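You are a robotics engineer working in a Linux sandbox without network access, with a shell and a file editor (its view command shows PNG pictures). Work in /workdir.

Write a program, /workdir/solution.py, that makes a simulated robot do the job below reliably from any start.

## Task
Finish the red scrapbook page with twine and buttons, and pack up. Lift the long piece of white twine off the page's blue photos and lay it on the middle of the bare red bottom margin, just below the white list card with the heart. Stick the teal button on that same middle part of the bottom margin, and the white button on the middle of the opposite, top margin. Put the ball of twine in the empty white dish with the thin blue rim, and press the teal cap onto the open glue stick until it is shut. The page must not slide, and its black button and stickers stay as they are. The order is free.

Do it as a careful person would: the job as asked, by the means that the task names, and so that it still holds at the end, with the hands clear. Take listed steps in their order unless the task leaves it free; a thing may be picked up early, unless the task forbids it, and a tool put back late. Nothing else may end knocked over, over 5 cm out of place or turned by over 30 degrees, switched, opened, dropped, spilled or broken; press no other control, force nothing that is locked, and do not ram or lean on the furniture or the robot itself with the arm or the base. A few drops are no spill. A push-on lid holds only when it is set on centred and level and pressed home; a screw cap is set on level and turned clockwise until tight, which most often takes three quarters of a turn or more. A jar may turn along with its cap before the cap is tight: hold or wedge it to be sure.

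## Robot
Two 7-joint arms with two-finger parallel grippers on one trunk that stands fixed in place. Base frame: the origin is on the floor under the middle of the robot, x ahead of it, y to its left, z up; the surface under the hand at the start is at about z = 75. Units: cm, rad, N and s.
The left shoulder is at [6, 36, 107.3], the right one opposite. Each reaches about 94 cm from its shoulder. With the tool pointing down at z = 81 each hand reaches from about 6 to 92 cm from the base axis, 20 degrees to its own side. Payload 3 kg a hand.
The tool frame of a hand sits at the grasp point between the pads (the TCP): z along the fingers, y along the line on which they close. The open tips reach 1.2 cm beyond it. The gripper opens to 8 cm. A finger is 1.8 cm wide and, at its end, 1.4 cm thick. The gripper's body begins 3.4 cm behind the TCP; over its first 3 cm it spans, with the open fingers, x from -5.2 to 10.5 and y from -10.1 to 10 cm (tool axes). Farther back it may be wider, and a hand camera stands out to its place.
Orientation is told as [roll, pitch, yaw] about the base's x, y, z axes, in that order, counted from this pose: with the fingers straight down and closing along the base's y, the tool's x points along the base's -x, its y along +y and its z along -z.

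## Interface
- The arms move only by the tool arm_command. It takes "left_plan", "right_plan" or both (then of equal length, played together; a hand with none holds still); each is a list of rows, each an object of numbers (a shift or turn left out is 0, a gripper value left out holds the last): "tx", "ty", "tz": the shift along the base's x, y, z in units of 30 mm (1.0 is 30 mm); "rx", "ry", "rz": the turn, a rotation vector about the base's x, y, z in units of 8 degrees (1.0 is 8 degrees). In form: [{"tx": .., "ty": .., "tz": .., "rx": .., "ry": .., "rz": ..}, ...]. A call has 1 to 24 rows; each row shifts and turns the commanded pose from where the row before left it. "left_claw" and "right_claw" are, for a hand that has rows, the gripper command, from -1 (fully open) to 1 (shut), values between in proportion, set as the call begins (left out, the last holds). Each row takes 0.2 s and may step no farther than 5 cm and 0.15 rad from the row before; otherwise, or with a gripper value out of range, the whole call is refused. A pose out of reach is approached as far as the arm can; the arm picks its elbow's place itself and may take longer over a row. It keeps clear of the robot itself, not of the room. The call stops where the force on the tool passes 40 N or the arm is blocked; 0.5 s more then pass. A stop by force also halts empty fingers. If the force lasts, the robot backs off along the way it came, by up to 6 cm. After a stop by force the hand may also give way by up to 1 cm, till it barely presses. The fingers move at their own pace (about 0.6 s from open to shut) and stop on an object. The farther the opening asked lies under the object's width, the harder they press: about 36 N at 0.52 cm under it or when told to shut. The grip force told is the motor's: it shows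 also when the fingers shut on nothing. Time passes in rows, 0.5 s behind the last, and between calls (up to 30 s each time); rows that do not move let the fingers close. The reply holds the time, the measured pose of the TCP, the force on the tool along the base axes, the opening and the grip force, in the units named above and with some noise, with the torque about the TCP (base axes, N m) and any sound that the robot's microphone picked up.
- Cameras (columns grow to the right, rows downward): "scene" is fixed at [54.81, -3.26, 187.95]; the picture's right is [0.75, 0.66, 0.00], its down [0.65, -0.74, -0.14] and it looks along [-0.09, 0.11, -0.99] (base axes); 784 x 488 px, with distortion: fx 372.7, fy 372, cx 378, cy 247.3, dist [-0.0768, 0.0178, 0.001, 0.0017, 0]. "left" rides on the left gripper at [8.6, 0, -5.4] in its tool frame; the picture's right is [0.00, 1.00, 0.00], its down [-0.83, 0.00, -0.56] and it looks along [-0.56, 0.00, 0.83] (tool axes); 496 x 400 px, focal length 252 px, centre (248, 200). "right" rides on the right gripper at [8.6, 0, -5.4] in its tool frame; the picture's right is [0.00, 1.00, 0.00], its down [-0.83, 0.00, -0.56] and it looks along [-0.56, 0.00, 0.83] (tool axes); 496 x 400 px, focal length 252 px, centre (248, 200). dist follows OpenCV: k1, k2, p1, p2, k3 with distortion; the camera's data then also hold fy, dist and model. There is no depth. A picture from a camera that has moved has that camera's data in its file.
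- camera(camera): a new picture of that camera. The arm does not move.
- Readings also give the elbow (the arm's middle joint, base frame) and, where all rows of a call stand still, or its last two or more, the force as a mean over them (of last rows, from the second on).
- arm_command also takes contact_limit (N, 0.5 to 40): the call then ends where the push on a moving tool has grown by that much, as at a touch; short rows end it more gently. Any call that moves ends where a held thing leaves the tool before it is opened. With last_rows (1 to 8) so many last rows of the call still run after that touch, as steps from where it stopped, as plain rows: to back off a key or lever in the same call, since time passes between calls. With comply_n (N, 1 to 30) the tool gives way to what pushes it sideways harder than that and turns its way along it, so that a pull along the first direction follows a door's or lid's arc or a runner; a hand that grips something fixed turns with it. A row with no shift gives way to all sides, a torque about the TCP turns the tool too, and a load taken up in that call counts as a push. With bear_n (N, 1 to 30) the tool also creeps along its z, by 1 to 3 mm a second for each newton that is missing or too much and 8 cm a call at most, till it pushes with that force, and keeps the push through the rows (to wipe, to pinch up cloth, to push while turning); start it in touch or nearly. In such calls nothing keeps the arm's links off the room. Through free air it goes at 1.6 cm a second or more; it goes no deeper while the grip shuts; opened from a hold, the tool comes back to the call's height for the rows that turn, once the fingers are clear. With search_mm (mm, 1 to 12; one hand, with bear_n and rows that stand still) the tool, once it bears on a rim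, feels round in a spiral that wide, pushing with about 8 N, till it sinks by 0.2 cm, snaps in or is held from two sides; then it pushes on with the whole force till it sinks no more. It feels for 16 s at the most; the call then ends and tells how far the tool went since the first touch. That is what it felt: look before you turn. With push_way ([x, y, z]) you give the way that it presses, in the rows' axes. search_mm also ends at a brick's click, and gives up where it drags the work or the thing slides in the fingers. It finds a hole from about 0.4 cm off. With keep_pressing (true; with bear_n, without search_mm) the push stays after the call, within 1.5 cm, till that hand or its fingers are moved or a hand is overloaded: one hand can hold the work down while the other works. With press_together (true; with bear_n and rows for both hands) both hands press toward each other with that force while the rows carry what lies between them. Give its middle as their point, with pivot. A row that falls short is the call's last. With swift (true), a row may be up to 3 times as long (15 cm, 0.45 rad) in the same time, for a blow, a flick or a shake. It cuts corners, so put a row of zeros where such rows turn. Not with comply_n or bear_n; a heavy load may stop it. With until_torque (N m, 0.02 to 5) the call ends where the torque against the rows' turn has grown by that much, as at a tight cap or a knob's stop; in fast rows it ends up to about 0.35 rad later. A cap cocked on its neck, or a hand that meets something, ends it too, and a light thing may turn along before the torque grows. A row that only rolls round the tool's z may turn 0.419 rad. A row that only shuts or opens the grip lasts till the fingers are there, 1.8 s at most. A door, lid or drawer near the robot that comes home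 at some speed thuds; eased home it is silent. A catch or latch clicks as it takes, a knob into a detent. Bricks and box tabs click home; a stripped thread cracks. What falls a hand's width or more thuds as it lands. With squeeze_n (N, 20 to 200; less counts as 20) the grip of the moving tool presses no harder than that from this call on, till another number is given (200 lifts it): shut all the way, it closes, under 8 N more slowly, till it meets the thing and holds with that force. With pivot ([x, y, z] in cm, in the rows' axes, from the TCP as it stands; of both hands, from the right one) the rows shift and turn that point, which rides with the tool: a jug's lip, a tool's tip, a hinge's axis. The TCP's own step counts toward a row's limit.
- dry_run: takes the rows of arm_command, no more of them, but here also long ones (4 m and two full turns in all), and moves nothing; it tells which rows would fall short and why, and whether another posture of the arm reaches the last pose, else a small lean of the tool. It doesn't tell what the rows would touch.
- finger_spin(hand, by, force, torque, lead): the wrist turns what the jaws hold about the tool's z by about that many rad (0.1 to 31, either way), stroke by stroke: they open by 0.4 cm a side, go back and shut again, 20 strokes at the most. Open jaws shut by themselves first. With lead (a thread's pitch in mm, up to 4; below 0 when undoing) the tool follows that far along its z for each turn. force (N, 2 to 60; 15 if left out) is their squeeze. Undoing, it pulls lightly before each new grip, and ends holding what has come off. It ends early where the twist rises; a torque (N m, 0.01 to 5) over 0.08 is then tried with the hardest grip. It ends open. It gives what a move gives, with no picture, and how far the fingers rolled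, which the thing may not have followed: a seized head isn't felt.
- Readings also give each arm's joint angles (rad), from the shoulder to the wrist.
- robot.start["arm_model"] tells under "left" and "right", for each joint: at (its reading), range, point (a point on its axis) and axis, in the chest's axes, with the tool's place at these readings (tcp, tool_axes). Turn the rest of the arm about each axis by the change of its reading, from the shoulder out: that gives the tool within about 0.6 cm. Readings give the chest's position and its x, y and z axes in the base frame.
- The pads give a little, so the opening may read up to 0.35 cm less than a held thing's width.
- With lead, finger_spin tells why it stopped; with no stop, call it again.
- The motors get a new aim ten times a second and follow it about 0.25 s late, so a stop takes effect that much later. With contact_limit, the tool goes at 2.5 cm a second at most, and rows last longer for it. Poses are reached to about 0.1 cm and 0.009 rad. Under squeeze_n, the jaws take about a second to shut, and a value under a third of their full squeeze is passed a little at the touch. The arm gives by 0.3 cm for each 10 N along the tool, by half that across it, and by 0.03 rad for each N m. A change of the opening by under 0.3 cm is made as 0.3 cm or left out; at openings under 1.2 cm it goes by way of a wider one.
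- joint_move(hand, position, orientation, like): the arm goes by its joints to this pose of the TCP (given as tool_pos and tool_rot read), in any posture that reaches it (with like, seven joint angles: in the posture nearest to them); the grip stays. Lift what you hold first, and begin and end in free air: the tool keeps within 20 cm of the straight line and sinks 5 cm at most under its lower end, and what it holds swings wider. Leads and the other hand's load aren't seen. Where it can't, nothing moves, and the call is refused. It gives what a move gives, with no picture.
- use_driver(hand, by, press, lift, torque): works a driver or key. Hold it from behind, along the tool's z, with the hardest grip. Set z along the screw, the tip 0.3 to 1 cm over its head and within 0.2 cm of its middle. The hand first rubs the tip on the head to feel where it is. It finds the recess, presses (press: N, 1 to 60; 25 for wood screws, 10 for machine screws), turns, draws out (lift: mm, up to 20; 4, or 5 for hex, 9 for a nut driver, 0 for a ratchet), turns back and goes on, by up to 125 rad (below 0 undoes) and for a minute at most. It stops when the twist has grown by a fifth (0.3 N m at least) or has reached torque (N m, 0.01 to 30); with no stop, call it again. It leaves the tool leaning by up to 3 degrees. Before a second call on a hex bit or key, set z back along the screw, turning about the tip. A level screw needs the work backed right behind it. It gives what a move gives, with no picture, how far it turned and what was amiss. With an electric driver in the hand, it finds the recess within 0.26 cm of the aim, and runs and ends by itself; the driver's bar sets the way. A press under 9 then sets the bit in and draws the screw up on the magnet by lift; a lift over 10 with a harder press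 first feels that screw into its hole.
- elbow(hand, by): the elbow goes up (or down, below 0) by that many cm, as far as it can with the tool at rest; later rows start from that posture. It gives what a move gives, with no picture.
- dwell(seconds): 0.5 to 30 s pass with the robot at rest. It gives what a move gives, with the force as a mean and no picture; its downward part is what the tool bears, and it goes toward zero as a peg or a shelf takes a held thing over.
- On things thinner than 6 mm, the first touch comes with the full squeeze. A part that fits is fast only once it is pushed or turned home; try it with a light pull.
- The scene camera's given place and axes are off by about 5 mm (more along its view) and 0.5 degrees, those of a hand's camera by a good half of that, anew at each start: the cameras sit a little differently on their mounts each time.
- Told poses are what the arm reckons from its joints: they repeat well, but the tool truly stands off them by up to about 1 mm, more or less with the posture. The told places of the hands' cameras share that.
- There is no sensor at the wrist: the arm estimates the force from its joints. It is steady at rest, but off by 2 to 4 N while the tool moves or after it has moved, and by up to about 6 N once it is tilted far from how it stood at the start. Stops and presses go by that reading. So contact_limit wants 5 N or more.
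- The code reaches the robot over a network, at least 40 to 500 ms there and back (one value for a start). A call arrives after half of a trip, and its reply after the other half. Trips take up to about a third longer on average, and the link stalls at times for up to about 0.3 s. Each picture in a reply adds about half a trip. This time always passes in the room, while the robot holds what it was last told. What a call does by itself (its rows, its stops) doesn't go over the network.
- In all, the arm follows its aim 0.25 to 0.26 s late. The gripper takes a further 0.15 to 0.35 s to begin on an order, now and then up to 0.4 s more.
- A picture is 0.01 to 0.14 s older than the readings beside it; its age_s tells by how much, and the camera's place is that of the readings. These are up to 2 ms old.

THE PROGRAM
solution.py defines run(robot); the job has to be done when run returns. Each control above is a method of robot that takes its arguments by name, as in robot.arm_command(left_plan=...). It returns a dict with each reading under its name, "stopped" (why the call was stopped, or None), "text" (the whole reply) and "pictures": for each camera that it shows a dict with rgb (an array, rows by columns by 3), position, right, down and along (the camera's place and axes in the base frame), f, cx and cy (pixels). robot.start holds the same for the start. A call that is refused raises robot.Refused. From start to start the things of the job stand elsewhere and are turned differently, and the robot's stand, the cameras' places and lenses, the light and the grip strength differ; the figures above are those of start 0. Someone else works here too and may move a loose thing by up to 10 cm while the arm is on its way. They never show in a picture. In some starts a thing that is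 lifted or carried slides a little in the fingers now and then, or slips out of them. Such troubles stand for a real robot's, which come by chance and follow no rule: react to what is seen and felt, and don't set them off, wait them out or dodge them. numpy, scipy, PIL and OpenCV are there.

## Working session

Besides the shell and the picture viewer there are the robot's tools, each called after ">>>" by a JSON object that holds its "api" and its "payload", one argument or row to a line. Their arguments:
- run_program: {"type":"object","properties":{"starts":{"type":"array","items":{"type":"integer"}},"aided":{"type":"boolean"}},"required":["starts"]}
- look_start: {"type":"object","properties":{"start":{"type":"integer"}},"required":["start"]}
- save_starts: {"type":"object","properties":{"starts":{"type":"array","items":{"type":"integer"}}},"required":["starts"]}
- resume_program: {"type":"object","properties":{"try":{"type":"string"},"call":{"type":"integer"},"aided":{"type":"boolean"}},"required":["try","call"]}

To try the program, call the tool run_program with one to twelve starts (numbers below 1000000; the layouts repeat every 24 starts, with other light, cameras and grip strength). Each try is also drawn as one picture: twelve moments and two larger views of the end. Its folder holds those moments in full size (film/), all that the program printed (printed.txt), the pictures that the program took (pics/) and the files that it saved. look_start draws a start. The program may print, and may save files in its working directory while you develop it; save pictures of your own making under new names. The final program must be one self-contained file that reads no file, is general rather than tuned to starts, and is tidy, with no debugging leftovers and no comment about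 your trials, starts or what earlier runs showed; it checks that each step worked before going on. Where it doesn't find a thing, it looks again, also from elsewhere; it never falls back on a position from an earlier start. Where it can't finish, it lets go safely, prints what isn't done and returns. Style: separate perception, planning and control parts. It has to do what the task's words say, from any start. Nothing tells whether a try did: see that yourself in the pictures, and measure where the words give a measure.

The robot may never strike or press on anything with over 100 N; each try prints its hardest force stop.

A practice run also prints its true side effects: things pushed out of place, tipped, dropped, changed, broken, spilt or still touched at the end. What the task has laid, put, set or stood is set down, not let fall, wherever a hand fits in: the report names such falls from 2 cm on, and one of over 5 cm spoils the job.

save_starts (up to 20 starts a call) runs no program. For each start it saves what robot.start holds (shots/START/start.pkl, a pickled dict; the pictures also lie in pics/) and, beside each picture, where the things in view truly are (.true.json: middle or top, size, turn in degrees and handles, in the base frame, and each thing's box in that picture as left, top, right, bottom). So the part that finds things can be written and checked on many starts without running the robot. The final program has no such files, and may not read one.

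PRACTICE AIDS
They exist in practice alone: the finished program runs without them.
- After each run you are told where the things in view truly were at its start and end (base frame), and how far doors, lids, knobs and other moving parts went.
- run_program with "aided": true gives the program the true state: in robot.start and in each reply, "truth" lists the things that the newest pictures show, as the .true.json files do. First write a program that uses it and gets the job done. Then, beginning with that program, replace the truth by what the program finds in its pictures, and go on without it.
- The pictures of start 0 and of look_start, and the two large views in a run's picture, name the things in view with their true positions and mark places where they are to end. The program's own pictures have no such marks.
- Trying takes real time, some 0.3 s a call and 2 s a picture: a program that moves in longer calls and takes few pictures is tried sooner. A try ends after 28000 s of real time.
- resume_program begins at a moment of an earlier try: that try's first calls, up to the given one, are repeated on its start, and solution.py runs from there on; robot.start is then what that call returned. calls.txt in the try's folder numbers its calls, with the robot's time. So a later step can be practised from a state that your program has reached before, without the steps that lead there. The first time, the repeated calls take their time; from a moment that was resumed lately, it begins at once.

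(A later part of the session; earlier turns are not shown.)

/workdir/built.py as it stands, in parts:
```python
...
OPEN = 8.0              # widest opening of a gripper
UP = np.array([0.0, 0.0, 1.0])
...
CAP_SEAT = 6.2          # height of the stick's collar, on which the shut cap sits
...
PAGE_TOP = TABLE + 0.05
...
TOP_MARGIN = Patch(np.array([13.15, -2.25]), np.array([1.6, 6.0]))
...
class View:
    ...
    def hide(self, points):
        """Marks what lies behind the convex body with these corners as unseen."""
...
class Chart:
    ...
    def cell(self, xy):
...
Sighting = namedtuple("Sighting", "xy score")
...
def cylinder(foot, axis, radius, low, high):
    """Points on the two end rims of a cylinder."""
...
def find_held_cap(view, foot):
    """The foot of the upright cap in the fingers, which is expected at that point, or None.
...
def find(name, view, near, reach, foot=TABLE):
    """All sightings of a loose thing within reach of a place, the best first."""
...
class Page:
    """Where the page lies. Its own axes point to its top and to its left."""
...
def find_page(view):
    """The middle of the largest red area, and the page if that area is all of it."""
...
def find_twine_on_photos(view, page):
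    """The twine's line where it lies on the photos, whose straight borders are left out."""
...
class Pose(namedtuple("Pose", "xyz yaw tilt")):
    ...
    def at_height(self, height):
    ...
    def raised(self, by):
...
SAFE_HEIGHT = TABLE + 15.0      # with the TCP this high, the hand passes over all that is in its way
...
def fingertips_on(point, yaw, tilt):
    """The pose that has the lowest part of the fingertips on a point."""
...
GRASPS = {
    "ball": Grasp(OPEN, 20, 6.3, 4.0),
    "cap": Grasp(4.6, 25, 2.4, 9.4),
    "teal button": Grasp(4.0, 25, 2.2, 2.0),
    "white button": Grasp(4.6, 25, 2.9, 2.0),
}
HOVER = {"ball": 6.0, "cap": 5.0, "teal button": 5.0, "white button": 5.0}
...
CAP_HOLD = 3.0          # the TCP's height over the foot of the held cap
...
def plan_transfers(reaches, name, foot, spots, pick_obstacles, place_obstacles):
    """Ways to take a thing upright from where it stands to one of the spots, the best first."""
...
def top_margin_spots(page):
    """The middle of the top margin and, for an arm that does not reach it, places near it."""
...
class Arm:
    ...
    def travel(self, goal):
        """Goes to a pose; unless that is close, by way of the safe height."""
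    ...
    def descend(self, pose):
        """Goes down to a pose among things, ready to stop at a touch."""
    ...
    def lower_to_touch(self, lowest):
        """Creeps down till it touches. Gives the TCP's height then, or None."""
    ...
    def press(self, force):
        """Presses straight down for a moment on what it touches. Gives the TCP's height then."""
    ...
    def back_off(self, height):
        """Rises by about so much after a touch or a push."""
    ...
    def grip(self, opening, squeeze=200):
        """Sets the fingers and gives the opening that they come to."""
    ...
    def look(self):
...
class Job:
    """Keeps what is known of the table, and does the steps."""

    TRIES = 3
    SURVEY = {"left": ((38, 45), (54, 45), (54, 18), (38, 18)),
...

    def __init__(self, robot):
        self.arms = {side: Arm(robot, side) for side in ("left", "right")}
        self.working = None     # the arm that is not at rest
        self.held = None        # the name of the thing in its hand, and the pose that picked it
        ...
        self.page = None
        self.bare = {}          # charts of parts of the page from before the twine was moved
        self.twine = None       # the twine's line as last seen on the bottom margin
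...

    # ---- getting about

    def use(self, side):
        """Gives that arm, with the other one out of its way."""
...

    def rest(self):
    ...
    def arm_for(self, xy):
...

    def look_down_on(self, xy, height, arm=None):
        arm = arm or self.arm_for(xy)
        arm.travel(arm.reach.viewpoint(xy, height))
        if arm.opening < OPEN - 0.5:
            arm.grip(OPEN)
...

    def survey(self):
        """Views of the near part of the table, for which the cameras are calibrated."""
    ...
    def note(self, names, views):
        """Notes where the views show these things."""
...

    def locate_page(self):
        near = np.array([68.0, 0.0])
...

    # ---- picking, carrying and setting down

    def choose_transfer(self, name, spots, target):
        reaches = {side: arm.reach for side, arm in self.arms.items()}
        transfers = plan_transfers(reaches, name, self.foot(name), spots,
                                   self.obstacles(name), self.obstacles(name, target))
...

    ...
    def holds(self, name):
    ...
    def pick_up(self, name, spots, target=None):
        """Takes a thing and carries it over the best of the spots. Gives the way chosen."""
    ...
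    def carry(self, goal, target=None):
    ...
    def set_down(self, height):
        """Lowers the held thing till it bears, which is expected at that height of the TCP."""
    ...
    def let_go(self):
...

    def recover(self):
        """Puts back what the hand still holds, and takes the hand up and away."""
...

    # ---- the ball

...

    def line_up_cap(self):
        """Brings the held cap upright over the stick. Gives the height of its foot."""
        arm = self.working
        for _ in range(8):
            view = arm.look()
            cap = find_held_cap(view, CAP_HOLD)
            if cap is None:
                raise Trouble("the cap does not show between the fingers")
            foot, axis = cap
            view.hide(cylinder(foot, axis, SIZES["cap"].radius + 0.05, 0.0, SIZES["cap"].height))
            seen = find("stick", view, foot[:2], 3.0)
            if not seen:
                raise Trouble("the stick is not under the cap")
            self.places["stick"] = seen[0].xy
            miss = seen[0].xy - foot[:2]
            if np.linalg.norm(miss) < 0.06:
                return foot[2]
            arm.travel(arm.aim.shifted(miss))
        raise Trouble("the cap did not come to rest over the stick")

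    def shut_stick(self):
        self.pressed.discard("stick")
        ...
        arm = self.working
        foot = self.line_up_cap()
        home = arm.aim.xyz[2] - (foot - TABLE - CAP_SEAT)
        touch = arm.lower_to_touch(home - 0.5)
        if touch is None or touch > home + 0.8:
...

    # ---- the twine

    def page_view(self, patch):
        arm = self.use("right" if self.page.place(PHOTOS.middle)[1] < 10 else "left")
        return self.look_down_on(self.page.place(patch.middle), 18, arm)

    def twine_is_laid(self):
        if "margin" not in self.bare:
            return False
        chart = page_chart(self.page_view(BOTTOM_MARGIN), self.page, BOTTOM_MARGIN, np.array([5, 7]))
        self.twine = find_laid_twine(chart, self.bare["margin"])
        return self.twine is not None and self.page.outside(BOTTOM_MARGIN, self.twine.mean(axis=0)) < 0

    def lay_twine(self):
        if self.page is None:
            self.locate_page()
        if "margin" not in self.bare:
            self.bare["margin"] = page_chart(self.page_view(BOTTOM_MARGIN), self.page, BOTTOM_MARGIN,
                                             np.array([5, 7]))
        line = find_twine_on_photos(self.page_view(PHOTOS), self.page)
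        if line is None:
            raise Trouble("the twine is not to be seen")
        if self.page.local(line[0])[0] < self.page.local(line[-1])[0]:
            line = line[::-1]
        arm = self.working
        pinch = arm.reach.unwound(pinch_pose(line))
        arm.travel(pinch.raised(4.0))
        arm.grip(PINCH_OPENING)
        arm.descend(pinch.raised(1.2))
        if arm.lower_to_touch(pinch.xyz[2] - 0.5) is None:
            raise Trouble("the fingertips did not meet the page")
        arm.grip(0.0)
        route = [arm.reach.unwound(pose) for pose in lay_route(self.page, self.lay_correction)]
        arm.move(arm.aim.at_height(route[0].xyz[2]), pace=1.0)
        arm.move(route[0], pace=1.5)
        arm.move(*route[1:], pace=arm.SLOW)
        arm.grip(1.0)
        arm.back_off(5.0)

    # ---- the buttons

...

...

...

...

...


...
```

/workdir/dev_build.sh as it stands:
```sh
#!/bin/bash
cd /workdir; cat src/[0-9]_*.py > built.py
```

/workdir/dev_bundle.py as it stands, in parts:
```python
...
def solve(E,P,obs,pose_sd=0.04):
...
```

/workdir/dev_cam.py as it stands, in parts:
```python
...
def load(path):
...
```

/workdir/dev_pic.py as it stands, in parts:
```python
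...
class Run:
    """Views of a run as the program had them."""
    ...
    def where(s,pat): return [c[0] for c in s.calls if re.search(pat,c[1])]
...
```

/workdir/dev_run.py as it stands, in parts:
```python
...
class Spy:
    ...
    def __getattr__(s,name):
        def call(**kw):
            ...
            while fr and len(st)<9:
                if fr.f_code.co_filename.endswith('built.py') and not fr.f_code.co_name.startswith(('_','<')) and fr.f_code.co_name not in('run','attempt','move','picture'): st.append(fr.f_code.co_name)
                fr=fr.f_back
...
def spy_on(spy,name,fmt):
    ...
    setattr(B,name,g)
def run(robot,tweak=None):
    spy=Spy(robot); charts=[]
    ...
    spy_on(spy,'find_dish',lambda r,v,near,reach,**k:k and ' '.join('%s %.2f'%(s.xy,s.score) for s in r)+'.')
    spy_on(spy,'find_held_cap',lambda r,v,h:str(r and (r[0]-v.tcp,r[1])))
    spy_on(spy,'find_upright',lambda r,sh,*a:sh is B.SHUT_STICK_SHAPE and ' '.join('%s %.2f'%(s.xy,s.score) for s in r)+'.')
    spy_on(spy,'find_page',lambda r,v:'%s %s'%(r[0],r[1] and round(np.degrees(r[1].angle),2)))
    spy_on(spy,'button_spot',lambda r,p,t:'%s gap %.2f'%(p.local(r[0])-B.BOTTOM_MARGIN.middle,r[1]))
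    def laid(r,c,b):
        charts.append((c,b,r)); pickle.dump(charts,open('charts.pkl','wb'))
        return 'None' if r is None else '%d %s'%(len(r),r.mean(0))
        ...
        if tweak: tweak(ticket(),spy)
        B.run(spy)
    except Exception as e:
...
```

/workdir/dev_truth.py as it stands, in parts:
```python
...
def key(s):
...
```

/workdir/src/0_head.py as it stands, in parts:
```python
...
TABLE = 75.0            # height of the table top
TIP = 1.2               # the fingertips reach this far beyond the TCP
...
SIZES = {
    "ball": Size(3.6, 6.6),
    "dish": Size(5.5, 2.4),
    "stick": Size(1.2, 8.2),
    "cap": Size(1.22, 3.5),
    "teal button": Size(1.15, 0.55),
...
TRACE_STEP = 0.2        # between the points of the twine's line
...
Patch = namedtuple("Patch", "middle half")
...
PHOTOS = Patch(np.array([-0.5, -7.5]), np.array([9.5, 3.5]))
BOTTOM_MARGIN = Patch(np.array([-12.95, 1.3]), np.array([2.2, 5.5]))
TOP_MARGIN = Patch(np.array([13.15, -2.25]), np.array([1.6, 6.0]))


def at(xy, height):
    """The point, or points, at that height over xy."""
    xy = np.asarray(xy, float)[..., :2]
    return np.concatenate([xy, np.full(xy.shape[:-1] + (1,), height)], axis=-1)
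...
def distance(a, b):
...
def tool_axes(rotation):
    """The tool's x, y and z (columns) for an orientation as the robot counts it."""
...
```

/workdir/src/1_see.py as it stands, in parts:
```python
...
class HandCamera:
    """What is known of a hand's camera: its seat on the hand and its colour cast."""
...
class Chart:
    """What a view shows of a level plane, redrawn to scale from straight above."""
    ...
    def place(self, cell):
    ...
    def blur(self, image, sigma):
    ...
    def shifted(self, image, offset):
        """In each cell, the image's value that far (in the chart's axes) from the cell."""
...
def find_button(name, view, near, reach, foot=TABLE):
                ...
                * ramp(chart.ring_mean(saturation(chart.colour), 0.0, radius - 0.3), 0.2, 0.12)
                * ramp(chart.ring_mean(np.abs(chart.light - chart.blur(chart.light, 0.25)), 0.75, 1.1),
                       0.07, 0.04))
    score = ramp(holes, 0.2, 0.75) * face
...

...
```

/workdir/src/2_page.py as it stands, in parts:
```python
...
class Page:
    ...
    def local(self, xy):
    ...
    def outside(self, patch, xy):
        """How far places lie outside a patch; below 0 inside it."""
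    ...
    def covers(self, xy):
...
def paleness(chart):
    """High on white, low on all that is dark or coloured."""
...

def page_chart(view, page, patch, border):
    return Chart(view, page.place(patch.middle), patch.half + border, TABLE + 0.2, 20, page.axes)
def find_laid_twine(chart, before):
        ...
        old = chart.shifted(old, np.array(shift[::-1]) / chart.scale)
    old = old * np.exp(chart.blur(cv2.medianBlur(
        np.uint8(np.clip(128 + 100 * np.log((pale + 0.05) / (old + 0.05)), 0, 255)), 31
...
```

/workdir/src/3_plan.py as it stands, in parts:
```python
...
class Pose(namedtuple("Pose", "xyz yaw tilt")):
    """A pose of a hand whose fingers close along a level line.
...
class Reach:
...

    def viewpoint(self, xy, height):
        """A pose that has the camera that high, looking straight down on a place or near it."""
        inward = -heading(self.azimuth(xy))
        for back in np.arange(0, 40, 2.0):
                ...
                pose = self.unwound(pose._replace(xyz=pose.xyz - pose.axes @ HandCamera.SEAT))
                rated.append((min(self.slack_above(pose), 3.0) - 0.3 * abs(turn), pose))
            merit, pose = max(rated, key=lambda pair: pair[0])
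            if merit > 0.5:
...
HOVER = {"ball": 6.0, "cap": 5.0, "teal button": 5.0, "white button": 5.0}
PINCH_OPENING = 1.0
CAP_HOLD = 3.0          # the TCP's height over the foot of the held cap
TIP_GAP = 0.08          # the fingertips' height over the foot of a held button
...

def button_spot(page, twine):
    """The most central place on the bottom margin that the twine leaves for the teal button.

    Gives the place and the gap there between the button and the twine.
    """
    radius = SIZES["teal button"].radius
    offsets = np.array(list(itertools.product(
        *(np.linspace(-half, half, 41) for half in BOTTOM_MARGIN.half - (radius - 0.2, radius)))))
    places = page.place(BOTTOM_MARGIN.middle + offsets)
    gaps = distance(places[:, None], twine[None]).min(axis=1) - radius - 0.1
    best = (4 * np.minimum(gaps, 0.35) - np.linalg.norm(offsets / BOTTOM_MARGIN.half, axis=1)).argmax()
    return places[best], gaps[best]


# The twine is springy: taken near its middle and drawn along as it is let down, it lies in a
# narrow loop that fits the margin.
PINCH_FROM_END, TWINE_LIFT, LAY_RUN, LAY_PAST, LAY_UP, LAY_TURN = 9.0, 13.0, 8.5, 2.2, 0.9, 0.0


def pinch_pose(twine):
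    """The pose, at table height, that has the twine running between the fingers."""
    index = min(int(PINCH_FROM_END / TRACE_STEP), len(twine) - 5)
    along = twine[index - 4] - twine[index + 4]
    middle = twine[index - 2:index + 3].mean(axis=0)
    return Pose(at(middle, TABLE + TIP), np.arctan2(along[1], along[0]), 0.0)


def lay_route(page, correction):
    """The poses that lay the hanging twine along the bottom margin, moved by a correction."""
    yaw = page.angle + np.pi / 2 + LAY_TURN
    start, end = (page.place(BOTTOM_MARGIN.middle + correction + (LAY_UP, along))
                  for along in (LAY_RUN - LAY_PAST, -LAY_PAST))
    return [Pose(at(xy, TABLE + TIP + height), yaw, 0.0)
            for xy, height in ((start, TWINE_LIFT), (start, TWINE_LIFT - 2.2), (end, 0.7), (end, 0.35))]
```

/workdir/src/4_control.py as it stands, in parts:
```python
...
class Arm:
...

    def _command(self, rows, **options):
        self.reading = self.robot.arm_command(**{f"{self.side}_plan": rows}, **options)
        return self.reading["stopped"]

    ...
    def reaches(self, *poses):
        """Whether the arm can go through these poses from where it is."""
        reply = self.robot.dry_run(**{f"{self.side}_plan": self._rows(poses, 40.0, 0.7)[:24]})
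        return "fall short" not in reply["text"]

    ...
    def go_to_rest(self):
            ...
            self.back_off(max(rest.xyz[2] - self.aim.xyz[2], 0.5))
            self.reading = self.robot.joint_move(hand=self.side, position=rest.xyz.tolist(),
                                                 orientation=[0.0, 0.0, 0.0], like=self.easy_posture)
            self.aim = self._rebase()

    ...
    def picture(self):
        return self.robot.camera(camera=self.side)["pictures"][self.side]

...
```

```bash
cd /workdir && python - <<'E'
p='src/0_head.py'; s=open(p).read()
s=s.replace('''TOP_MARGIN = Patch(np.array([13.15, -2.25]), np.array([1.6, 6.0]))
''','''TOP_MARGIN = Patch(np.array([13.15, -2.25]), np.array([1.6, 6.0]))
PHOTO_MAT = Patch(np.array([-0.9, -8.8]), np.array([10.3, 6.45]))       # stands out of the page
KEEP_OFF = [Patch(np.array([-0.05, -11.2]), np.array([2.1, 2.7])),      # the ticket sticker
            Patch(np.array([-7.8, 4.0]), np.array([1.3, 1.3])),         # the black button
            Patch(np.array([-5.4, 5.6]), np.array([2.3, 4.9]))]         # the short piece of twine
''')
open(p,'w').write(s)

p='src/1_see.py'; s=open(p).read()
s=s.replace('''chart.blur(chart.light, 0.25)), 0.75, 1.1),
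                       0.07, 0.04))''','''chart.blur(chart.light, 0.15)), 0.75, 0.95),
                       0.06, 0.03))''')
open(p,'w').write(s)

p='src/2_page.py'; s=open(p).read()
a=s.index('def page_chart'); b=s.index('    old = old * np.exp')
s=s[:a]+'''def page_chart(view, page, patch):
    """A patch of the page with all that is near it."""
    return Chart(view, page.place(patch.middle), np.maximum(patch.half + 5, (9, 13)), TABLE + 0.2, 20,
                 page.axes)


def drift(chart, before, most=1.5):
    """How far the print in a chart lies from that in an earlier one, along the chart's axes."""
    reach = int(most * chart.scale)
    new, old = ((c.blur(c.light, 0.08) - c.blur(c.light, 0.5)) * cv2.erode(c.seen, np.ones((21, 21)))
                for c in (chart, before))
    match = cv2.matchTemplate(new, old[reach:-reach, reach:-reach], cv2.TM_CCORR)
    match = cv2.resize(match, None, fx=5, fy=5, interpolation=cv2.INTER_CUBIC)
    return ((np.array(np.unravel_index(match.argmax(), match.shape)) - 2) / 5 - reach) / chart.scale


def find_laid_twine(chart, before):
    """The twine's line in a chart, told from the print by a chart of the same place without it."""
    offset = -drift(chart, before)
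    pale, old = paleness(chart), chart.shifted(paleness(before), offset)
    seen = chart.seen * (chart.shifted(before.seen, offset) > 0.99)
'''+s[b:]
open(p,'w').write(s)

p='src/3_plan.py'; s=open(p).read()
s=s.replace('''    def viewpoint(self, xy, height):
        """A pose that has the camera that high, looking straight down on a place or near it."""
''','''    def viewpoint(self, xy, height, along=None):
        """A pose that has the camera that high, looking straight down on a place or near it.

        If it can, the hand lies along the given heading, either way.
        """
''')
s=s.replace('''                rated.append((min(self.slack_above(pose), 3.0) - 0.3 * abs(turn), pose))
''','''                awry = 0.0 if along is None else abs(np.sin(yaw - along))
                rated.append((min(self.slack_above(pose), 3.0) - 0.3 * abs(turn) - awry, pose))
''')
a=s.index('def button_spot')
s=s[:a]+'''def button_spot(page, twine):
    """The most central place on the bottom margin that the twine leaves for the teal button.

    Gives the place and the gap there between the button and the twine.
    """
    radius = SIZES["teal button"].radius
    offsets = np.array(list(itertools.product(
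        *(np.linspace(-half, half, 41) for half in BOTTOM_MARGIN.half - (radius - 0.2, radius)))))
    places = page.place(BOTTOM_MARGIN.middle + offsets)
    gaps = distance(places[:, None], twine[None]).min(axis=1) - radius - 0.1
    best = (4 * np.minimum(gaps, 0.35) - np.linalg.norm(offsets / BOTTOM_MARGIN.half, axis=1)).argmax()
    return places[best], gaps[best]


# The twine is springy and keeps its bends. Taken near its middle and drawn along as it is let
# down, it lies in a narrow loop; parts that stray from the margin are then moved one by one.
PINCH_FROM_END = 9.0
TWINE_LIFT = 13.0
LAY_RUN = 8.5           # how far the hand goes along the margin as it sinks
LAY_END = np.array([0.4, -2.2])     # where it lets go, from the margin's middle
LAY_TURN = 0.0
PINCH_FLIP = 0.0
PINCH_OPENING = 1.0
PINCH_TIPS = box_points((-1.0, 1.0), (-2.0, 2.0), (TIP, TIP))


def pinches(page, twine, obstacles):
    """Where the fingertips get down on either side of the twine.

    Gives the point's index, the pose at table height, and whether they also meet another strand.
    """
    for index in range(4, len(twine) - 4, 2):
        along = twine[index - 4] - twine[index + 4]
        pose = Pose(at(twine[index - 2:index + 3].mean(axis=0), TABLE + TIP),
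                    np.arctan2(along[1], along[0]), 0.0)
        tips = pose.xyz + PINCH_TIPS @ pose.axes.T
        off_mat = page.outside(PHOTO_MAT, tips)
        if (min(page.outside(patch, tips).min() for patch in KEEP_OFF) > 0.1
                and (off_mat.min() > 0.1 or off_mat.max() < 0)
                and clearance(pose, hand_points(PINCH_OPENING), obstacles) > 0.2):
            others = twine[np.abs(np.arange(len(twine)) - index) * TRACE_STEP > 2.0]
            near = np.abs((others - pose.xyz[:2]) @ pose.axes[:2, :2]) < PINCH_TIPS.max(axis=0)[:2]
            yield index, pose, near.all(axis=1).any()


def lay_route(page, start):
    """The poses that take the twine, lifted at a place, along the bottom margin and lay it there."""
    yaw, end = page.angle + np.pi / 2 + LAY_TURN, BOTTOM_MARGIN.middle + LAY_END
    corner, first = (end[0], page.local(start)[1]), end + (0, LAY_RUN)
    stations = ((corner, TWINE_LIFT), (first, TWINE_LIFT), (first, TWINE_LIFT - 2.2), (end, 0.7), (end, 0.3))
    return [Pose(at(page.place(local), TABLE + TIP + height), yaw, 0.0) for local, height in stations]


def twine_side(reaches, page):
    """The arm that gets both to the photos and along the bottom margin."""
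    def slack(side):
        photos = Pose(at(page.place(PHOTOS.middle), TABLE + TIP), page.angle, 0.0)
        return min(reaches[side].slack(reaches[side].unwound(pose))
                   for pose in [photos] + lay_route(page, photos.xyz))

    return max(("right", "left"), key=lambda side: min(slack(side), 2.0))


def plan_lift(reach, page, twine, obstacles):
    """The pose that pinches the twine for lifting it whole, or None."""
    if page.local(twine[0])[0] < page.local(twine[-1])[0]:
        twine = twine[::-1]
    rated = [(abs(index * TRACE_STEP - PINCH_FROM_END) + 4 * crowded + turn,
              reach.unwound(pose._replace(yaw=pose.yaw + turn + PINCH_FLIP)))
             for index, pose, crowded in pinches(page, twine, obstacles) for turn in (0, np.pi)]
    rated = [(cost, pose) for cost, pose in rated if reach.slack_above(pose) > 0]
    return min(rated, key=lambda pair: pair[0])[1] if rated else None


def twine_give(twine, index, stiffness=400.0):
    """How each point of the lying twine follows fingers that shift (x, y) and turn one of them.

    The twine bends so as to drag little over the paper. The result is points by 2 by 3.
    """
    count = len(twine)
    swings = (twine[:, None] - twine[None])[..., ::-1] * (-1, 1)        # of a point, about a point
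    away = np.arange(count) - index
    beyond = (away[:, None] * away[None] > away[None] ** 2) & (np.abs(away[None]) * TRACE_STEP > 0.7)
    bending = (swings * beyond[..., None]).transpose(0, 2, 1).reshape(2 * count, count)
    rigid = np.dstack([np.tile(np.eye(2), (count, 1, 1)), swings[:, index]]).reshape(2 * count, 3)
    bends = np.linalg.solve(bending.T @ bending + stiffness * np.eye(count), -bending.T @ rigid)
    return (rigid + bending @ bends).reshape(count, 2, 3)


def untidiness(page, twines, spot):
    """How far lines stray from the bottom margin, and into the room for the button at a spot."""
    beyond = np.abs(page.local(twines) - BOTTOM_MARGIN.middle) - (BOTTOM_MARGIN.half - 0.4)
    stray = np.linalg.norm(np.maximum(beyond, 0) * (1.0, 0.6), axis=-1)
    crowding = np.maximum(SIZES["teal button"].radius + 0.45 - distance(twines, spot), 0)
    return stray.mean(axis=-1) + 0.2 * stray.max(axis=-1) + 0.3 * crowding.max(axis=-1)


def twine_is_on_margin(page, twine, share):
    """Whether that share of the twine, and its middle, lie on the bottom margin."""
    return (page.outside(BOTTOM_MARGIN, twine.mean(axis=0)) < -0.8
            and (page.outside(BOTTOM_MARGIN, twine) < 0.1).mean() >= share)


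def twine_is_tidy(page, twine):
    return (twine_is_on_margin(page, twine, 0.9) and page.covers(twine).all()
            and button_spot(page, twine)[1] > 0.15)


def plan_nudge(reach, page, twine, obstacles, missed):
    """The poses between which a short move tidies the twine most, or None if none helps.

    `missed` are places where the fingers have got no hold of it.
    """
    steps = np.arange(-3.0, 3.1, 0.4)
    moves = np.array([(*(shift @ page.axes), turn) for shift in itertools.product(steps, steps)
                      for turn in (-0.5, -0.25, 0.0, 0.25, 0.5)])
    effort = 0.02 * np.linalg.norm(moves * (1, 1, 3), axis=1)
    spot = button_spot(page, twine)[0]
    best, least = None, untidiness(page, twine, spot) - 0.02
    for index, pose, crowded in pinches(page, twine, obstacles):
        moved = twine + np.einsum("pij,mj->mpi", twine_give(twine, index), moves)
        costs = untidiness(page, moved, spot) + effort + 0.15 * crowded
        if costs.min() < least and all(distance(pose.xyz[:2], xy) > 1.0 for xy in missed):
            move = moves[costs.argmin()]
            ways = [reach.unwound(pose._replace(yaw=pose.yaw + turn)) for turn in (0, np.pi)]
            ways = [(start, start.shifted(move[:2])._replace(yaw=start.yaw + move[2])) for start in ways]
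            way = max(ways, key=lambda poses: min(map(reach.slack_above, poses)))
            if min(map(reach.slack_above, way)) > 0:
                best, least = way, costs.min()
    return best


'''
s=s.replace('PINCH_OPENING = 1.0\nCAP_HOLD','CAP_HOLD')
open(p,'w').write(s)

p='src/4_control.py'; s=open(p).read()
s=s.replace('''    def _command(self, rows, **options):
        self.reading = self.robot.arm_command(**{f"{self.side}_plan": rows}, **options)
''','''    def _call(self, control, **arguments):
        try:
            return control(**arguments)
        except self.robot.Refused as refusal:
            raise Trouble(f"the robot refused: {refusal}") from refusal

    def _command(self, rows, **options):
        self.reading = self._call(self.robot.arm_command, **{f"{self.side}_plan": rows}, **options)
''')
s=s.replace('''        reply = self.robot.dry_run(**{f"{self.side}_plan": self._rows(poses, 40.0, 0.7)[:24]})
''','''        reply = self._call(self.robot.dry_run, **{f"{self.side}_plan": self._rows(poses, 40.0, 0.7)[:24]})
''')
s=s.replace('''            self.reading = self.robot.joint_move(hand=self.side, position=rest.xyz.tolist(),
                                                 orientation=[0.0, 0.0, 0.0], like=self.easy_posture)
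''','''            self.reading = self._call(self.robot.joint_move, hand=self.side, position=rest.xyz.tolist(),
                                      orientation=[0.0, 0.0, 0.0], like=self.easy_posture)
''')
s=s.replace('''self.robot.camera(camera=self.side)''','''self._call(self.robot.camera, camera=self.side)''')
open(p,'w').write(s)
E
sed -n 1,5p src/4_control.py
```

```text
# ======================================================================================
# Control
# ======================================================================================

class Trouble(Exception):
```

```bash
cd /workdir && python - <<'E'
p='src/5_job.py'; s=open(p).read()
def sub(a,b,new):
    global s
    i=s.index(a); j=s.index(b,i) if b else len(s); s=s[:i]+new+s[j:]
sub('    TRIES = 3','    SURVEY','    TRIES = 4\n    NUDGES = 6\n')
sub('        self.bare = {}','    # ---- getting about','''        self.overview = None    # a view of all of the page
        self.earlier = {}       # charts of parts of the page from before the twine was moved
        self.twine = None       # the twine's line as last seen
        self.missed = []        # places where the fingers got no hold of it
        self.laid = {}          # how each button was brought to its margin
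        self.pressed = set()

''')
sub('    def look_down_on','        if arm.opening <','''    def look_down_on(self, xy, height, arm=None, along=None):
        arm = arm or self.arm_for(xy)
        arm.travel(arm.reach.viewpoint(xy, height, along))
''')
sub('    def locate_page','    # ---- picking','''    def page_view(self, patch):
        arm = self.use(twine_side(self.reaches, self.page))
        return self.look_down_on(self.page.place(patch.middle), 18, arm, self.page.angle)

    def locate_page(self):
        """Finds the page from high above, and then its exact place from close by."""
        near = np.array([68.0, 0.0])
        for offset in ((0, 0), (0, 0), (-6, 4), (-6, -4), (0, 18), (0, -18)):
            overview = self.look_down_on(near + offset, 40)
            middle, page = find_page(overview)
            if page:
                break
            near = near if middle is None else middle
        else:
            raise Trouble("the page is not to be seen")
        self.page = page
        view = self.page_view(BOTTOM_MARGIN)
        shift = drift(*(page_chart(each, page, BOTTOM_MARGIN) for each in (view, overview)))
        self.page = Page(page.place(shift), page.angle)
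        self.earlier["margin"] = page_chart(view, self.page, BOTTOM_MARGIN)

''')
s=s.replace("        self.overview = None    # a view of all of the page\n","")
s=s.replace('''        self.working = None     # the arm''','''        self.reaches = {side: arm.reach for side, arm in self.arms.items()}
        self.working = None     # the arm''')
s=s.replace('''        reaches = {side: arm.reach for side, arm in self.arms.items()}
        transfers = plan_transfers(reaches,''','''        transfers = plan_transfers(self.reaches,''')
sub('    def line_up_cap','    def shut_stick','''    def line_up_cap(self):
        """Brings the held cap close over the stick. Gives the TCP's height when it is home."""
        arm, foot = self.working, -CAP_HOLD * UP
        for count in range(8):
            view = arm.look()
            cap = find_held_cap(view, view.tcp + foot)
            if cap is None:
                raise Trouble("the cap does not show between the fingers")
            foot = cap - view.tcp
            view.hide(cylinder(cap, UP, SIZES["cap"].radius + 0.05, 0.0, SIZES["cap"].height))
            seen = find("stick", view, cap[:2], 3.0)
            if not seen:
                raise Trouble("the stick is not under the cap")
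            self.places["stick"] = seen[0].xy
            if count and distance(seen[0].xy, cap[:2]) < 0.04 + 0.015 * count:
                return TABLE + CAP_SEAT - foot[2]
            above = at(seen[0].xy, TABLE + SIZES["stick"].height + 0.6)
            arm.travel(arm.aim._replace(xyz=above - foot))
        raise Trouble("the cap did not come to rest over the stick")

''')
s=s.replace('''        foot = self.line_up_cap()
        home = arm.aim.xyz[2] - (foot - TABLE - CAP_SEAT)
''','''        home = self.line_up_cap()
''')
sub('    # ---- the twine',None,'''    # ---- the twine

    def find_twine(self):
        """Looks for the twine where the page has changed, and else on the photos."""
        self.twine = None
        if "photos" in self.earlier:
            chart = page_chart(self.page_view(BOTTOM_MARGIN), self.page, BOTTOM_MARGIN)
            self.twine = find_laid_twine(chart, self.earlier["margin"])
        if self.twine is None:
            view = self.page_view(PHOTOS)
            chart = page_chart(view, self.page, PHOTOS)
            if "photos" in self.earlier:
                self.twine = find_laid_twine(chart, self.earlier["photos"])
            if self.twine is None:
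                self.twine = find_twine_on_photos(view, self.page)
            self.earlier.setdefault("photos", chart)
        if self.twine is None:
            raise Trouble("the twine is not to be seen")
        return self.twine

    def pinch(self, pose):
        """Takes the twine between the fingertips. Gives the TCP's height there."""
        arm = self.working
        arm.travel(pose.raised(2.5))
        arm.grip(PINCH_OPENING)
        arm.descend(pose.raised(1.0))
        touch = arm.lower_to_touch(pose.xyz[2] - 0.5)
        if touch is None:
            raise Trouble("the fingertips did not come down beside the twine")
        if not self.page.covers(pose.xyz + PINCH_TIPS @ pose.axes.T).all():
            arm.back_off(0.06)      # one finger alone would drag the page
        arm.grip(0.0)
        return touch

    def release_twine(self):
        self.working.grip(PINCH_OPENING)
        self.working.back_off(3.0)

    def carry_twine(self):
        """Lifts the twine whole and lays it along the bottom margin."""
        arm = self.working
        pose = plan_lift(arm.reach, self.page, self.twine, self.obstacles())
        if pose is None:
            raise Trouble("the fingers do not get at the twine")
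        self.pinch(pose)
        route = [arm.reach.unwound(each) for each in lay_route(self.page, pose.xyz)]
        arm.move(arm.aim.at_height(route[0].xyz[2]), pace=1.0)
        arm.move(*route[:2], pace=1.5)
        arm.move(*route[2:], pace=arm.SLOW)
        self.release_twine()
        self.missed = []

    def nudge_twine(self, start, goal):
        """Moves a part of the twine a little way, close above the page."""
        height = max(self.pinch(start), TABLE + TIP)
        self.working.move(start.at_height(height + 0.45), goal.at_height(height + 0.45),
                          goal.at_height(height + 0.2), pace=0.4)
        self.release_twine()

    def twine_is_laid(self):
        return "photos" in self.earlier and twine_is_on_margin(self.page, self.find_twine(), 0.7)

    def lay_twine(self):
        if self.page is None:
            self.locate_page()
        if self.page.outside(BOTTOM_MARGIN, self.find_twine()).mean() > 1.5:
            self.carry_twine()
            self.find_twine()
        for _ in range(self.NUDGES):
            if twine_is_tidy(self.page, self.twine) or self.page.outside(BOTTOM_MARGIN, self.twine).mean() > 3:
                break
            way = plan_nudge(self.working.reach, self.page, self.twine, self.obstacles(), self.missed)
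            if way is None:
                break
            self.nudge_twine(*way)
            if distance(self.find_twine(), way[0].xyz[:2]).min() < 0.15:
                self.missed.append(way[0].xyz[:2])

    # ---- the buttons

    def button_lies_on(self, name, margin):
        """Looks for a button where it was laid, and tells whether it is on its margin."""
        if name not in self.laid:
            return False
        transfer = self.laid[name]
        arm = self.use(transfer.side)
        for height in (HOVER[name], HOVER[name] + 4):
            arm.travel(transfer.place.raised(height))
            arm.grip(GRASPS[name].opening)
            seen = find(name, arm.look(), transfer.goal[:2], 3.0, PAGE_TOP)
            if seen:
                self.places[name] = seen[0].xy
                return self.page.outside(margin, seen[0].xy) < -0.2
        return False

    def button_is_stuck(self, name, margin):
        return name in self.pressed and self.button_lies_on(name, margin)

    def lay_button(self, name, margin):
        if margin is TOP_MARGIN:
            spots = top_margin_spots(self.page)
        else:
            xy = (self.page.place(margin.middle) if self.twine is None
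                  else button_spot(self.page, self.twine)[0])
            spots = [(at(xy, PAGE_TOP), 0.0, self.page.angle)]
        transfer = self.pick_up(name, spots)
        self.set_down(transfer.place.xyz[2])
        self.let_go()
        self.laid[name] = transfer

    def stick_button(self, name, margin):
        self.pressed.discard(name)
        if self.page is None:
            self.locate_page()
        if not self.button_lies_on(name, margin):
            self.laid.pop(name, None)
            self.lay_button(name, margin)
            if not self.button_lies_on(name, margin):
                raise Trouble(f"the {name} does not lie on its margin")
        arm = self.working
        top = fingertips_on(at(self.places[name], PAGE_TOP + SIZES[name].height), arm.aim.yaw, arm.aim.tilt)
        arm.grip(0.0)
        arm.descend(top.raised(1.0))
        if arm.lower_to_touch(top.xyz[2] - 0.8) is None:
            raise Trouble(f"the fingertips did not meet the {name}")
        arm.press(10.0)
        arm.back_off(4.0)
        self.pressed.add(name)

    # ---- all of it

    def safely(self, aim, action):
        """Gives what an action gives, or False after trouble, with the hands made safe."""
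        try:
            return action()
        except Trouble as trouble:
            print(f"To {aim}: {trouble}.")
        for remedy in (self.put_back, self.withdraw, self.rest):
            try:
                remedy()
            except Trouble as trouble:
                print(f"In getting clear: {trouble}.")
        return False

    def attempt(self, aim, do, is_done):
        """Does a step till it is seen to be done. Tells whether it is."""
        def do_and_check():
            do()
            return is_done()

        return any(self.safely(aim, do_and_check) for _ in range(self.TRIES))

    def page_slide(self):
        """How far the page has slid since it was found."""
        chart = page_chart(self.page_view(BOTTOM_MARGIN), self.page, BOTTOM_MARGIN)
        return np.linalg.norm(drift(chart, self.earlier["margin"], 3.0))

    def run(self):
        steps = [("put the ball in the dish", self.pack_ball, self.ball_is_packed),
                 ("shut the glue stick", self.shut_stick, self.stick_is_shut),
                 ("lay the twine", self.lay_twine, self.twine_is_laid)]
        steps += [(f"stick on the {name}", partial(self.stick_button, name, margin),
                   partial(self.button_is_stuck, name, margin))
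                  for name, margin in (("teal button", BOTTOM_MARGIN), ("white button", TOP_MARGIN))]
        self.safely("look over the table", lambda: self.note(SIZES, self.survey()))
        for step in steps:
            self.attempt(*step)
        undone = [aim for aim, do, is_done in steps[::-1]
                  if not (self.safely(aim, is_done) or self.attempt(aim, do, is_done))]
        if self.earlier and self.safely("check the page", self.page_slide) > 1.0:
            undone.append("keep the page from sliding")
        self.safely("take the hands away", self.rest)
        print("Not done: " + "; ".join(undone) + "." if undone else "All done.")


def run(robot):
    Job(robot).run()
''')
sub('    def recover','    # ---- the ball','''    def put_back(self):
        """Sets down what the hand still holds, where it was picked up."""
        if self.held and self.holds(self.held[0]):
            pick = self.held[1]
            self.carry(pick)
            self.set_down(pick.xyz[2])
            self.let_go()

    def withdraw(self):
        """Lets go, low over what is under the hand, and takes the hand up."""
        arm = self.working
        if arm is None:
            return
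        if self.held:
            if self.holds(self.held[0]):
                arm.lower_to_touch(self.held[1].xyz[2] - 0.5)
            self.places[self.held[0]], self.held = arm.aim.xyz[:2], None
        arm.grip(min(arm.opening + 1.0, OPEN))
        arm.back_off(max(SAFE_HEIGHT - arm.aim.xyz[2], 1.0))

''')
open(p,'w').write(s)

p='dev_run.py'; s=open(p).read()
s=s.replace("spy_on(spy,'find_held_cap',lambda r,v,h:str(r and (r[0]-v.tcp,r[1])))","spy_on(spy,'find_held_cap',lambda r,v,h:str(None if r is None else (r-v.tcp,v.tcp)))\n    spy_on(spy,'drift',lambda r,*a:str(r))\n    spy_on(spy,'plan_lift',lambda r,rc,p,t,o:str(r and (p.local(r.xyz),r.yaw)))\n    spy_on(spy,'plan_nudge',lambda r,rc,p,t,*a:(charts.append(('nudge',p.middle,p.angle,t,r and [tuple(x) for x in r])),str(r and (p.local(r[0].xyz)-B.BOTTOM_MARGIN.middle,(r[1].xyz-r[0].xyz)[:2]@p.axes.T,round(r[1].yaw-r[0].yaw,2))))[1])\n    spy_on(spy,'twine_is_tidy',lambda r,p,t:'%s share %.2f mid %s'%(r,(p.outside(B.BOTTOM_MARGIN,t)<0.1).mean(),p.local(t).mean(0)-B.BOTTOM_MARGIN.middle))")
s=s.replace("charts.append((c,b,r));","charts.append(('chart',c.middle,c.axes,c.mid_cell,np.uint8(np.clip(c.colour*150,0,255)),r,spy.n));")
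s=s.replace("    spy_on(spy,'button_spot',lambda r,p,t:'%s gap %.2f'%(p.local(r[0])-B.BOTTOM_MARGIN.middle,r[1]))\n","")
s=s.replace("        B.run(spy)","""        job=B.Job(spy)
        for side,arm in job.arms.items(): spy.f.write('offset %s %.3f %.3f %.3f\\n'%(side[0],*arm.camera.offset))
        (main or B.Job.run)(job)""").replace("def run(robot,tweak=None):","def run(robot,tweak=None,main=None):")
s=s.replace("not in('run','attempt','move','picture')","not in('run','attempt','move','picture','safely','do_and_check')")
open(p,'w').write(s)
E
./dev_build.sh; python -m pyflakes built.py 2>/dev/null; cat > /tmp/t1.py <<'E'
import sys,time; sys.path.insert(0,'/workdir')
from dev_pic import *; import built as B
from built import *
import pickle
np.set_printoptions(precision=2,suppress=True)
class X: pass
r=X(); r.start=pickle.load(open('shots/1/start.pkl','rb')); J=Job(r); rc=J.reaches['right']; ims=[]
for name,n0,n1,n2 in (('019_49',120,122,136),('017_0',246,248,279)):
    R=Run(name); ov=R.view(R.where('locate_page')[-1]); P=find_page(ov)[1]; v=R.view(n0)
    sh=drift(page_chart(v,P,BOTTOM_MARGIN),page_chart(ov,P,BOTTOM_MARGIN)); P=Page(P.place(sh),P.angle); print(sh,P.middle,R.truth[n0]['page'],twine_side(J.reaches,P))
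    line=find_twine_on_photos(R.view(n1),P); p=plan_lift(rc,P,line,[]); print('lift',P.local(p.xyz),p.yaw,[i for i,_,_ in pinches(P,line,[])])
    before=page_chart(v,P,BOTTOM_MARGIN); ch=page_chart(R.view(n2),P,BOTTOM_MARGIN); t=time.time(); line=find_laid_twine(ch,before); print(drift(ch,before),len(line),line.mean(0),R.truth[n2]['twine'],time.time()-t)
    im=np.uint8(np.clip(ch.colour*150,0,255))[...,::-1].copy()
    for k,col in enumerate([(0,255,0),(0,255,255),(255,255,0),(255,0,255)]):
        cv2.polylines(im,[np.int32(np.round(ch.cell(line)))[:,::-1]],False,col,1)
        print(twine_is_tidy(P,line),(P.outside(BOTTOM_MARGIN,line)<0.1).mean().round(2),button_spot(P,line)[1].round(2))
        if twine_is_tidy(P,line): break
        t=time.time(); w=plan_nudge(rc,P,line,[],[])
        if w is None: break
        mv=np.r_[(w[1].xyz-w[0].xyz)[:2],w[1].yaw-w[0].yaw]; print(P.local(w[0].xyz)-BOTTOM_MARGIN.middle,mv,time.time()-t)
        cv2.circle(im,tuple(np.int32(ch.cell(w[0].xyz[:2]))[::-1].tolist()),4,col,1)
        line=line+twine_give(line,distance(line,w[0].xyz[:2]).argmin())@mv
    ims.append(cv2.resize(im[80:-80][::-1,::-1],None,fx=1.5,fy=1.5))
cv2.imwrite('view/a.png',np.hstack(ims))
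E
python /tmp/t1.py
```

```text
[ 0.08 -0.27] [ 74.58 -11.78] [ 74.6 -12.   75.2] right
lift [-1.47 -6.22] -0.047589923190195504 [4, 6, 8, 10, 12, 14, 16, 18, 20, 40, 42, 44, 46, 48, 50, 64, 66, 68, 70, 72, 74, 76, 78, 80, 82, 84, 86, 88, 90]
[ 0.01 -0.01] 100 [63.84 -7.69] [63.7 -8.3 75.3] 1.9947259426116943
False 0.43 0.59
[ 1.46 -1.3 ] [-1.67 -2.86 -0.25] 0.17949509620666504
False 0.87 0.62
[2.23 0.81] [-0.62 -0.14  0.25] 0.1896207332611084
True 1.0 0.35
[-0.03 -0.12] [69.49  3.07] [69.6  3.  75.2] right
lift [-1.53 -6.24] -0.10570663915768463 [4, 6, 8, 10, 12, 14, 16, 18, 40, 42, 44, 46, 48, 50, 64, 66, 68, 70, 72, 74, 76, 78, 80, 82, 84, 86, 88, 90]
[0.01 0.01] 111 [55.67  5.27] [55.8  5.2 75.1] 1.803415298461914
False 0.74 0.32
[-2.6  -3.35] [ 0.94 -0.69 -0.5 ] 0.45710301399230957
False 0.86 0.33
```

View /workdir/view/a.png

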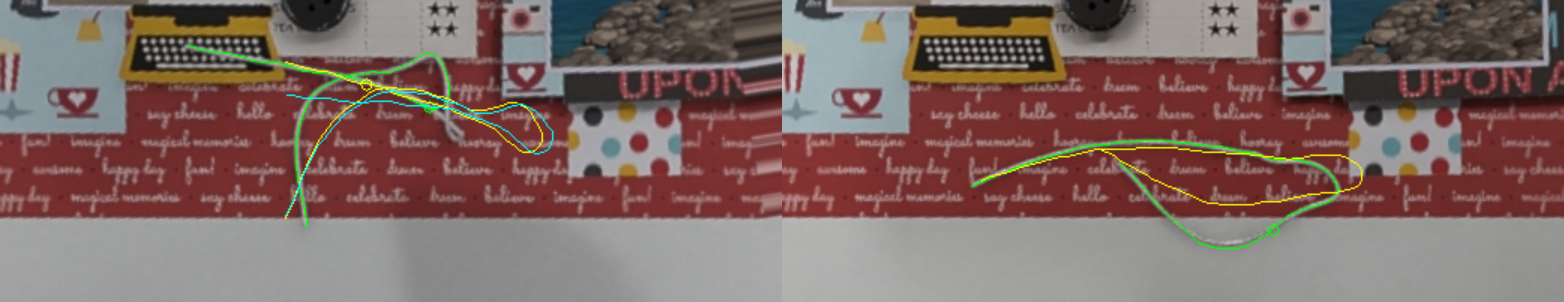

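```bash
cd /workdir && cat > dev_mock.py <<'E'
"""Control-flow smoke test: kinematic robot, perception replaced by the truth, random failures."""
import sys,pickle,numpy as np,built as B
from scipy.spatial.transform import Rotation as Ro
from dev_truth import key
def go(s,pf,seed):
    rng=np.random.default_rng(seed); k=key(s); d=k['bm'][:2]-[56.8,5.4]; k.setdefault('cap',np.r_[d+[42,-24],0])
    W={n:k[n.split()[0]][:2].copy() for n in B.SIZES}; P=B.Page(d+[69.6,3.0],np.radians(-5)); bad=lambda:rng.random()<pf
    class Rob:
        class Refused(Exception): pass
        def __init__(r):
            r.start=pickle.load(open(f'shots/{s}/start.pkl','rb')); r.st=dict(r.start); r.held=None; r.n=0; r.t=0
        def arm_command(r,**kw):
            r.n+=1; side='left' if 'left_plan' in kw else 'right'; rows=kw[side+'_plan']; assert 1<=len(rows)<=24; r.t+=0.2*len(rows)+0.8
            p=np.array(r.st[side+'_tool_pos'],float); R=Ro.from_euler('xyz',r.st[side+'_tool_rot']); stop=None
            for w in rows:
                dp=3*np.array([w.get(a,0) for a in('tx','ty','tz')]); dr=np.radians(8*np.array([w.get(a,0) for a in('rx','ry','rz')]))
                assert np.linalg.norm(dp)<=5 and np.linalg.norm(dr)<=0.15,(dp,dr)
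                p=p+dp; R=Ro.from_rotvec(dr)*R
                floor={'ball':79.9,'cap':84.25 if B.distance(p[:2],W['stick'])<1 else 78}.get(r.held,76.9 if r.st[side+'_grip_width']<0.1 else 76.5 if R.as_matrix()[2,2]<0.97 else 76.25)
                if kw.get('contact_limit')==5 and p[2]<floor: stop='touch'; break
            if r.held and r.held!='x': W[r.held]=p[:2].copy()
            if r.held and rng.random()<pf/5: r.held=None; r.st[side+'_grip_width']=0; stop='slipped'
            if side+'_claw' in kw:
                assert -1<=kw[side+'_claw']<=1; w=(1-kw[side+'_claw'])*4; r.held=None
                if w==0 and p[2]<80:
                    for n in B.GRASPS:
                        if B.distance(W[n],p[:2])<1.5: r.held=n; w=B.GRASPS[n].width
                r.st[side+'_grip_width']=w
            r.st.update({side+'_tool_pos':p,side+'_tool_rot':R.as_euler('xyz'),'stopped':stop,'text':''}); return dict(r.st)
        def dry_run(r,**kw): return {'text':'fall short' if bad() else 'ok'}
        def joint_move(r,hand,position,orientation,like): r.st.update({hand+'_tool_pos':position,hand+'_tool_rot':orientation}); return dict(r.st)
        def camera(r,camera):
            r.n+=1; r.t+=0.5; T=B.tool_axes(Ro.from_euler('xyz',r.st[camera+'_tool_rot'])); p=dict(r.start['pictures'][camera]); ax=B.HandCamera.SEAT_AXES@T.T
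            p.update(position=r.st[camera+'_tool_pos']+T@B.HandCamera.SEAT,right=ax[0],down=ax[1],along=ax[2]); return {'pictures':{camera:p}}
    see=lambda n,near,reach:[] if bad() or B.distance(W[n],near)>reach else [B.Sighting(W[n].copy(),1.0)]
    B.find=lambda n,v,near,reach,*a,**k:see(n,near,reach); B.find_dish=lambda v,near,reach,**k:see('dish',near,reach); B.find_upright=lambda sh,v,near,reach:see('stick',near,reach)
    B.find_held_cap=lambda v,f:None if bad() else f; B.find_page=lambda v:(None,None) if bad() else (P.middle,P); B.drift=lambda *a:np.zeros(2)
    t=np.arange(110)*0.2; tw=lambda:P.place(B.BOTTOM_MARGIN.middle+rng.normal(0,0.7,2)+np.c_[1.4*np.sin(t/3.6),4.6*np.cos(t/3.6)])
    B.find_laid_twine=lambda *a:None if bad() else tw(); B.find_twine_on_photos=lambda *a:None if bad() else P.place(np.c_[8-t*0.8,-6+0*t])
    r=Rob(); B.run(r); print('start',s,'calls',r.n,'time %.0f'%r.t)
if __name__=='__main__':
    for s in sys.argv[2:]: go(int(s),float(sys.argv[1]),int(s))
E
time python dev_mock.py 0 0 8; time python dev_mock.py 0.15 1 2 3 2>&1 | cut -c1-150; python dev_plan.py | sed 's/.*| \(cap[^|]*\)|.*/\1/' | cut -c1-11 | sort | uniq -c
```

```text
All done.
start 0 calls 225 time 501
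To shut the glue stick: the cap did not come to rest over the stick.
To shut the glue stick: the cap did not come to rest over the stick.
To shut the glue stick: the cap did not come to rest over the stick.
To shut the glue stick: the cap did not come to rest over the stick.
To shut the glue stick: the cap did not come to rest over the stick.
To shut the glue stick: the cap did not come to rest over the stick.
To shut the glue stick: the cap did not come to rest over the stick.
To shut the glue stick: the cap did not come to rest over the stick.
Not done: shut the glue stick.
start 8 calls 517 time 1032
To shut the glue stick: the stick is not under the cap.
To shut the glue stick: the cap does not show between the fingers.
To shut the glue stick: the stick is not under the cap.
To shut the glue stick: the stick is not under the cap.
To lay the twine: the twine is not to be seen.
To shut the glue stick: the right hand did not get to [ 38.2 -34.8  86.8]: slipped.
To shut the glue stick: no hand can take the cap to its place.
To shut the glue stick: no hand can take the cap to its place.
To shut the glue stick: no hand can take the cap to its place.
To put the ball in the dish: the left hand did not get to [44.6 43.  83.9]: slipped.
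To put the ball in the dish: the left hand did not get to [44.1 42.9 83.9]: slipped.
Not done: shut the glue stick.
start 1 calls 495 time 923
To shut the glue stick: the stick does not show from close by.
To shut the glue stick: the right hand did not get to [ 42.  -23.9  87.4]: slipped.
To shut the glue stick: the cap does not show between the fingers.
To shut the glue stick: the cap does not show between the fingers.
To shut the glue stick: the stick is not under the cap.
To shut the glue stick: the cap does not show between the fingers.
To shut the glue stick: the stick is not under the cap.
To shut the glue stick: the cap does not show between the fingers.
Not done: shut the glue stick.
start 2 calls 547 time 1139
To shut the glue stick: the cap does not show between the fingers.
To shut the glue stick: the cap does not show between the fingers.
To shut the glue stick: the stick is not under the cap.
To shut the glue stick: the cap does not show between the fingers.
To shut the glue stick: the cap does not show between the fingers.
To shut the glue stick: the cap does not show between the fingers.
To shut the glue stick: the cap does not show between the fingers.
To shut the glue stick: the cap does not show between the fingers.
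In getting clear: the right hand did not get to [ 45.2 -14.7  88.4]: slipped.
Not done: shut the glue stick.
start 3 calls 385 time 831
      2 cap l t0.00
      2 cap r t0.00
     16 cap r t0.30
      3 cap r t0.45
      1 cap r t0.70
real	0m6.675s
user	0m10.814s
sys	0m0.080s

real	0m10.101s
user	0m14.350s
sys	0m0.148s
```

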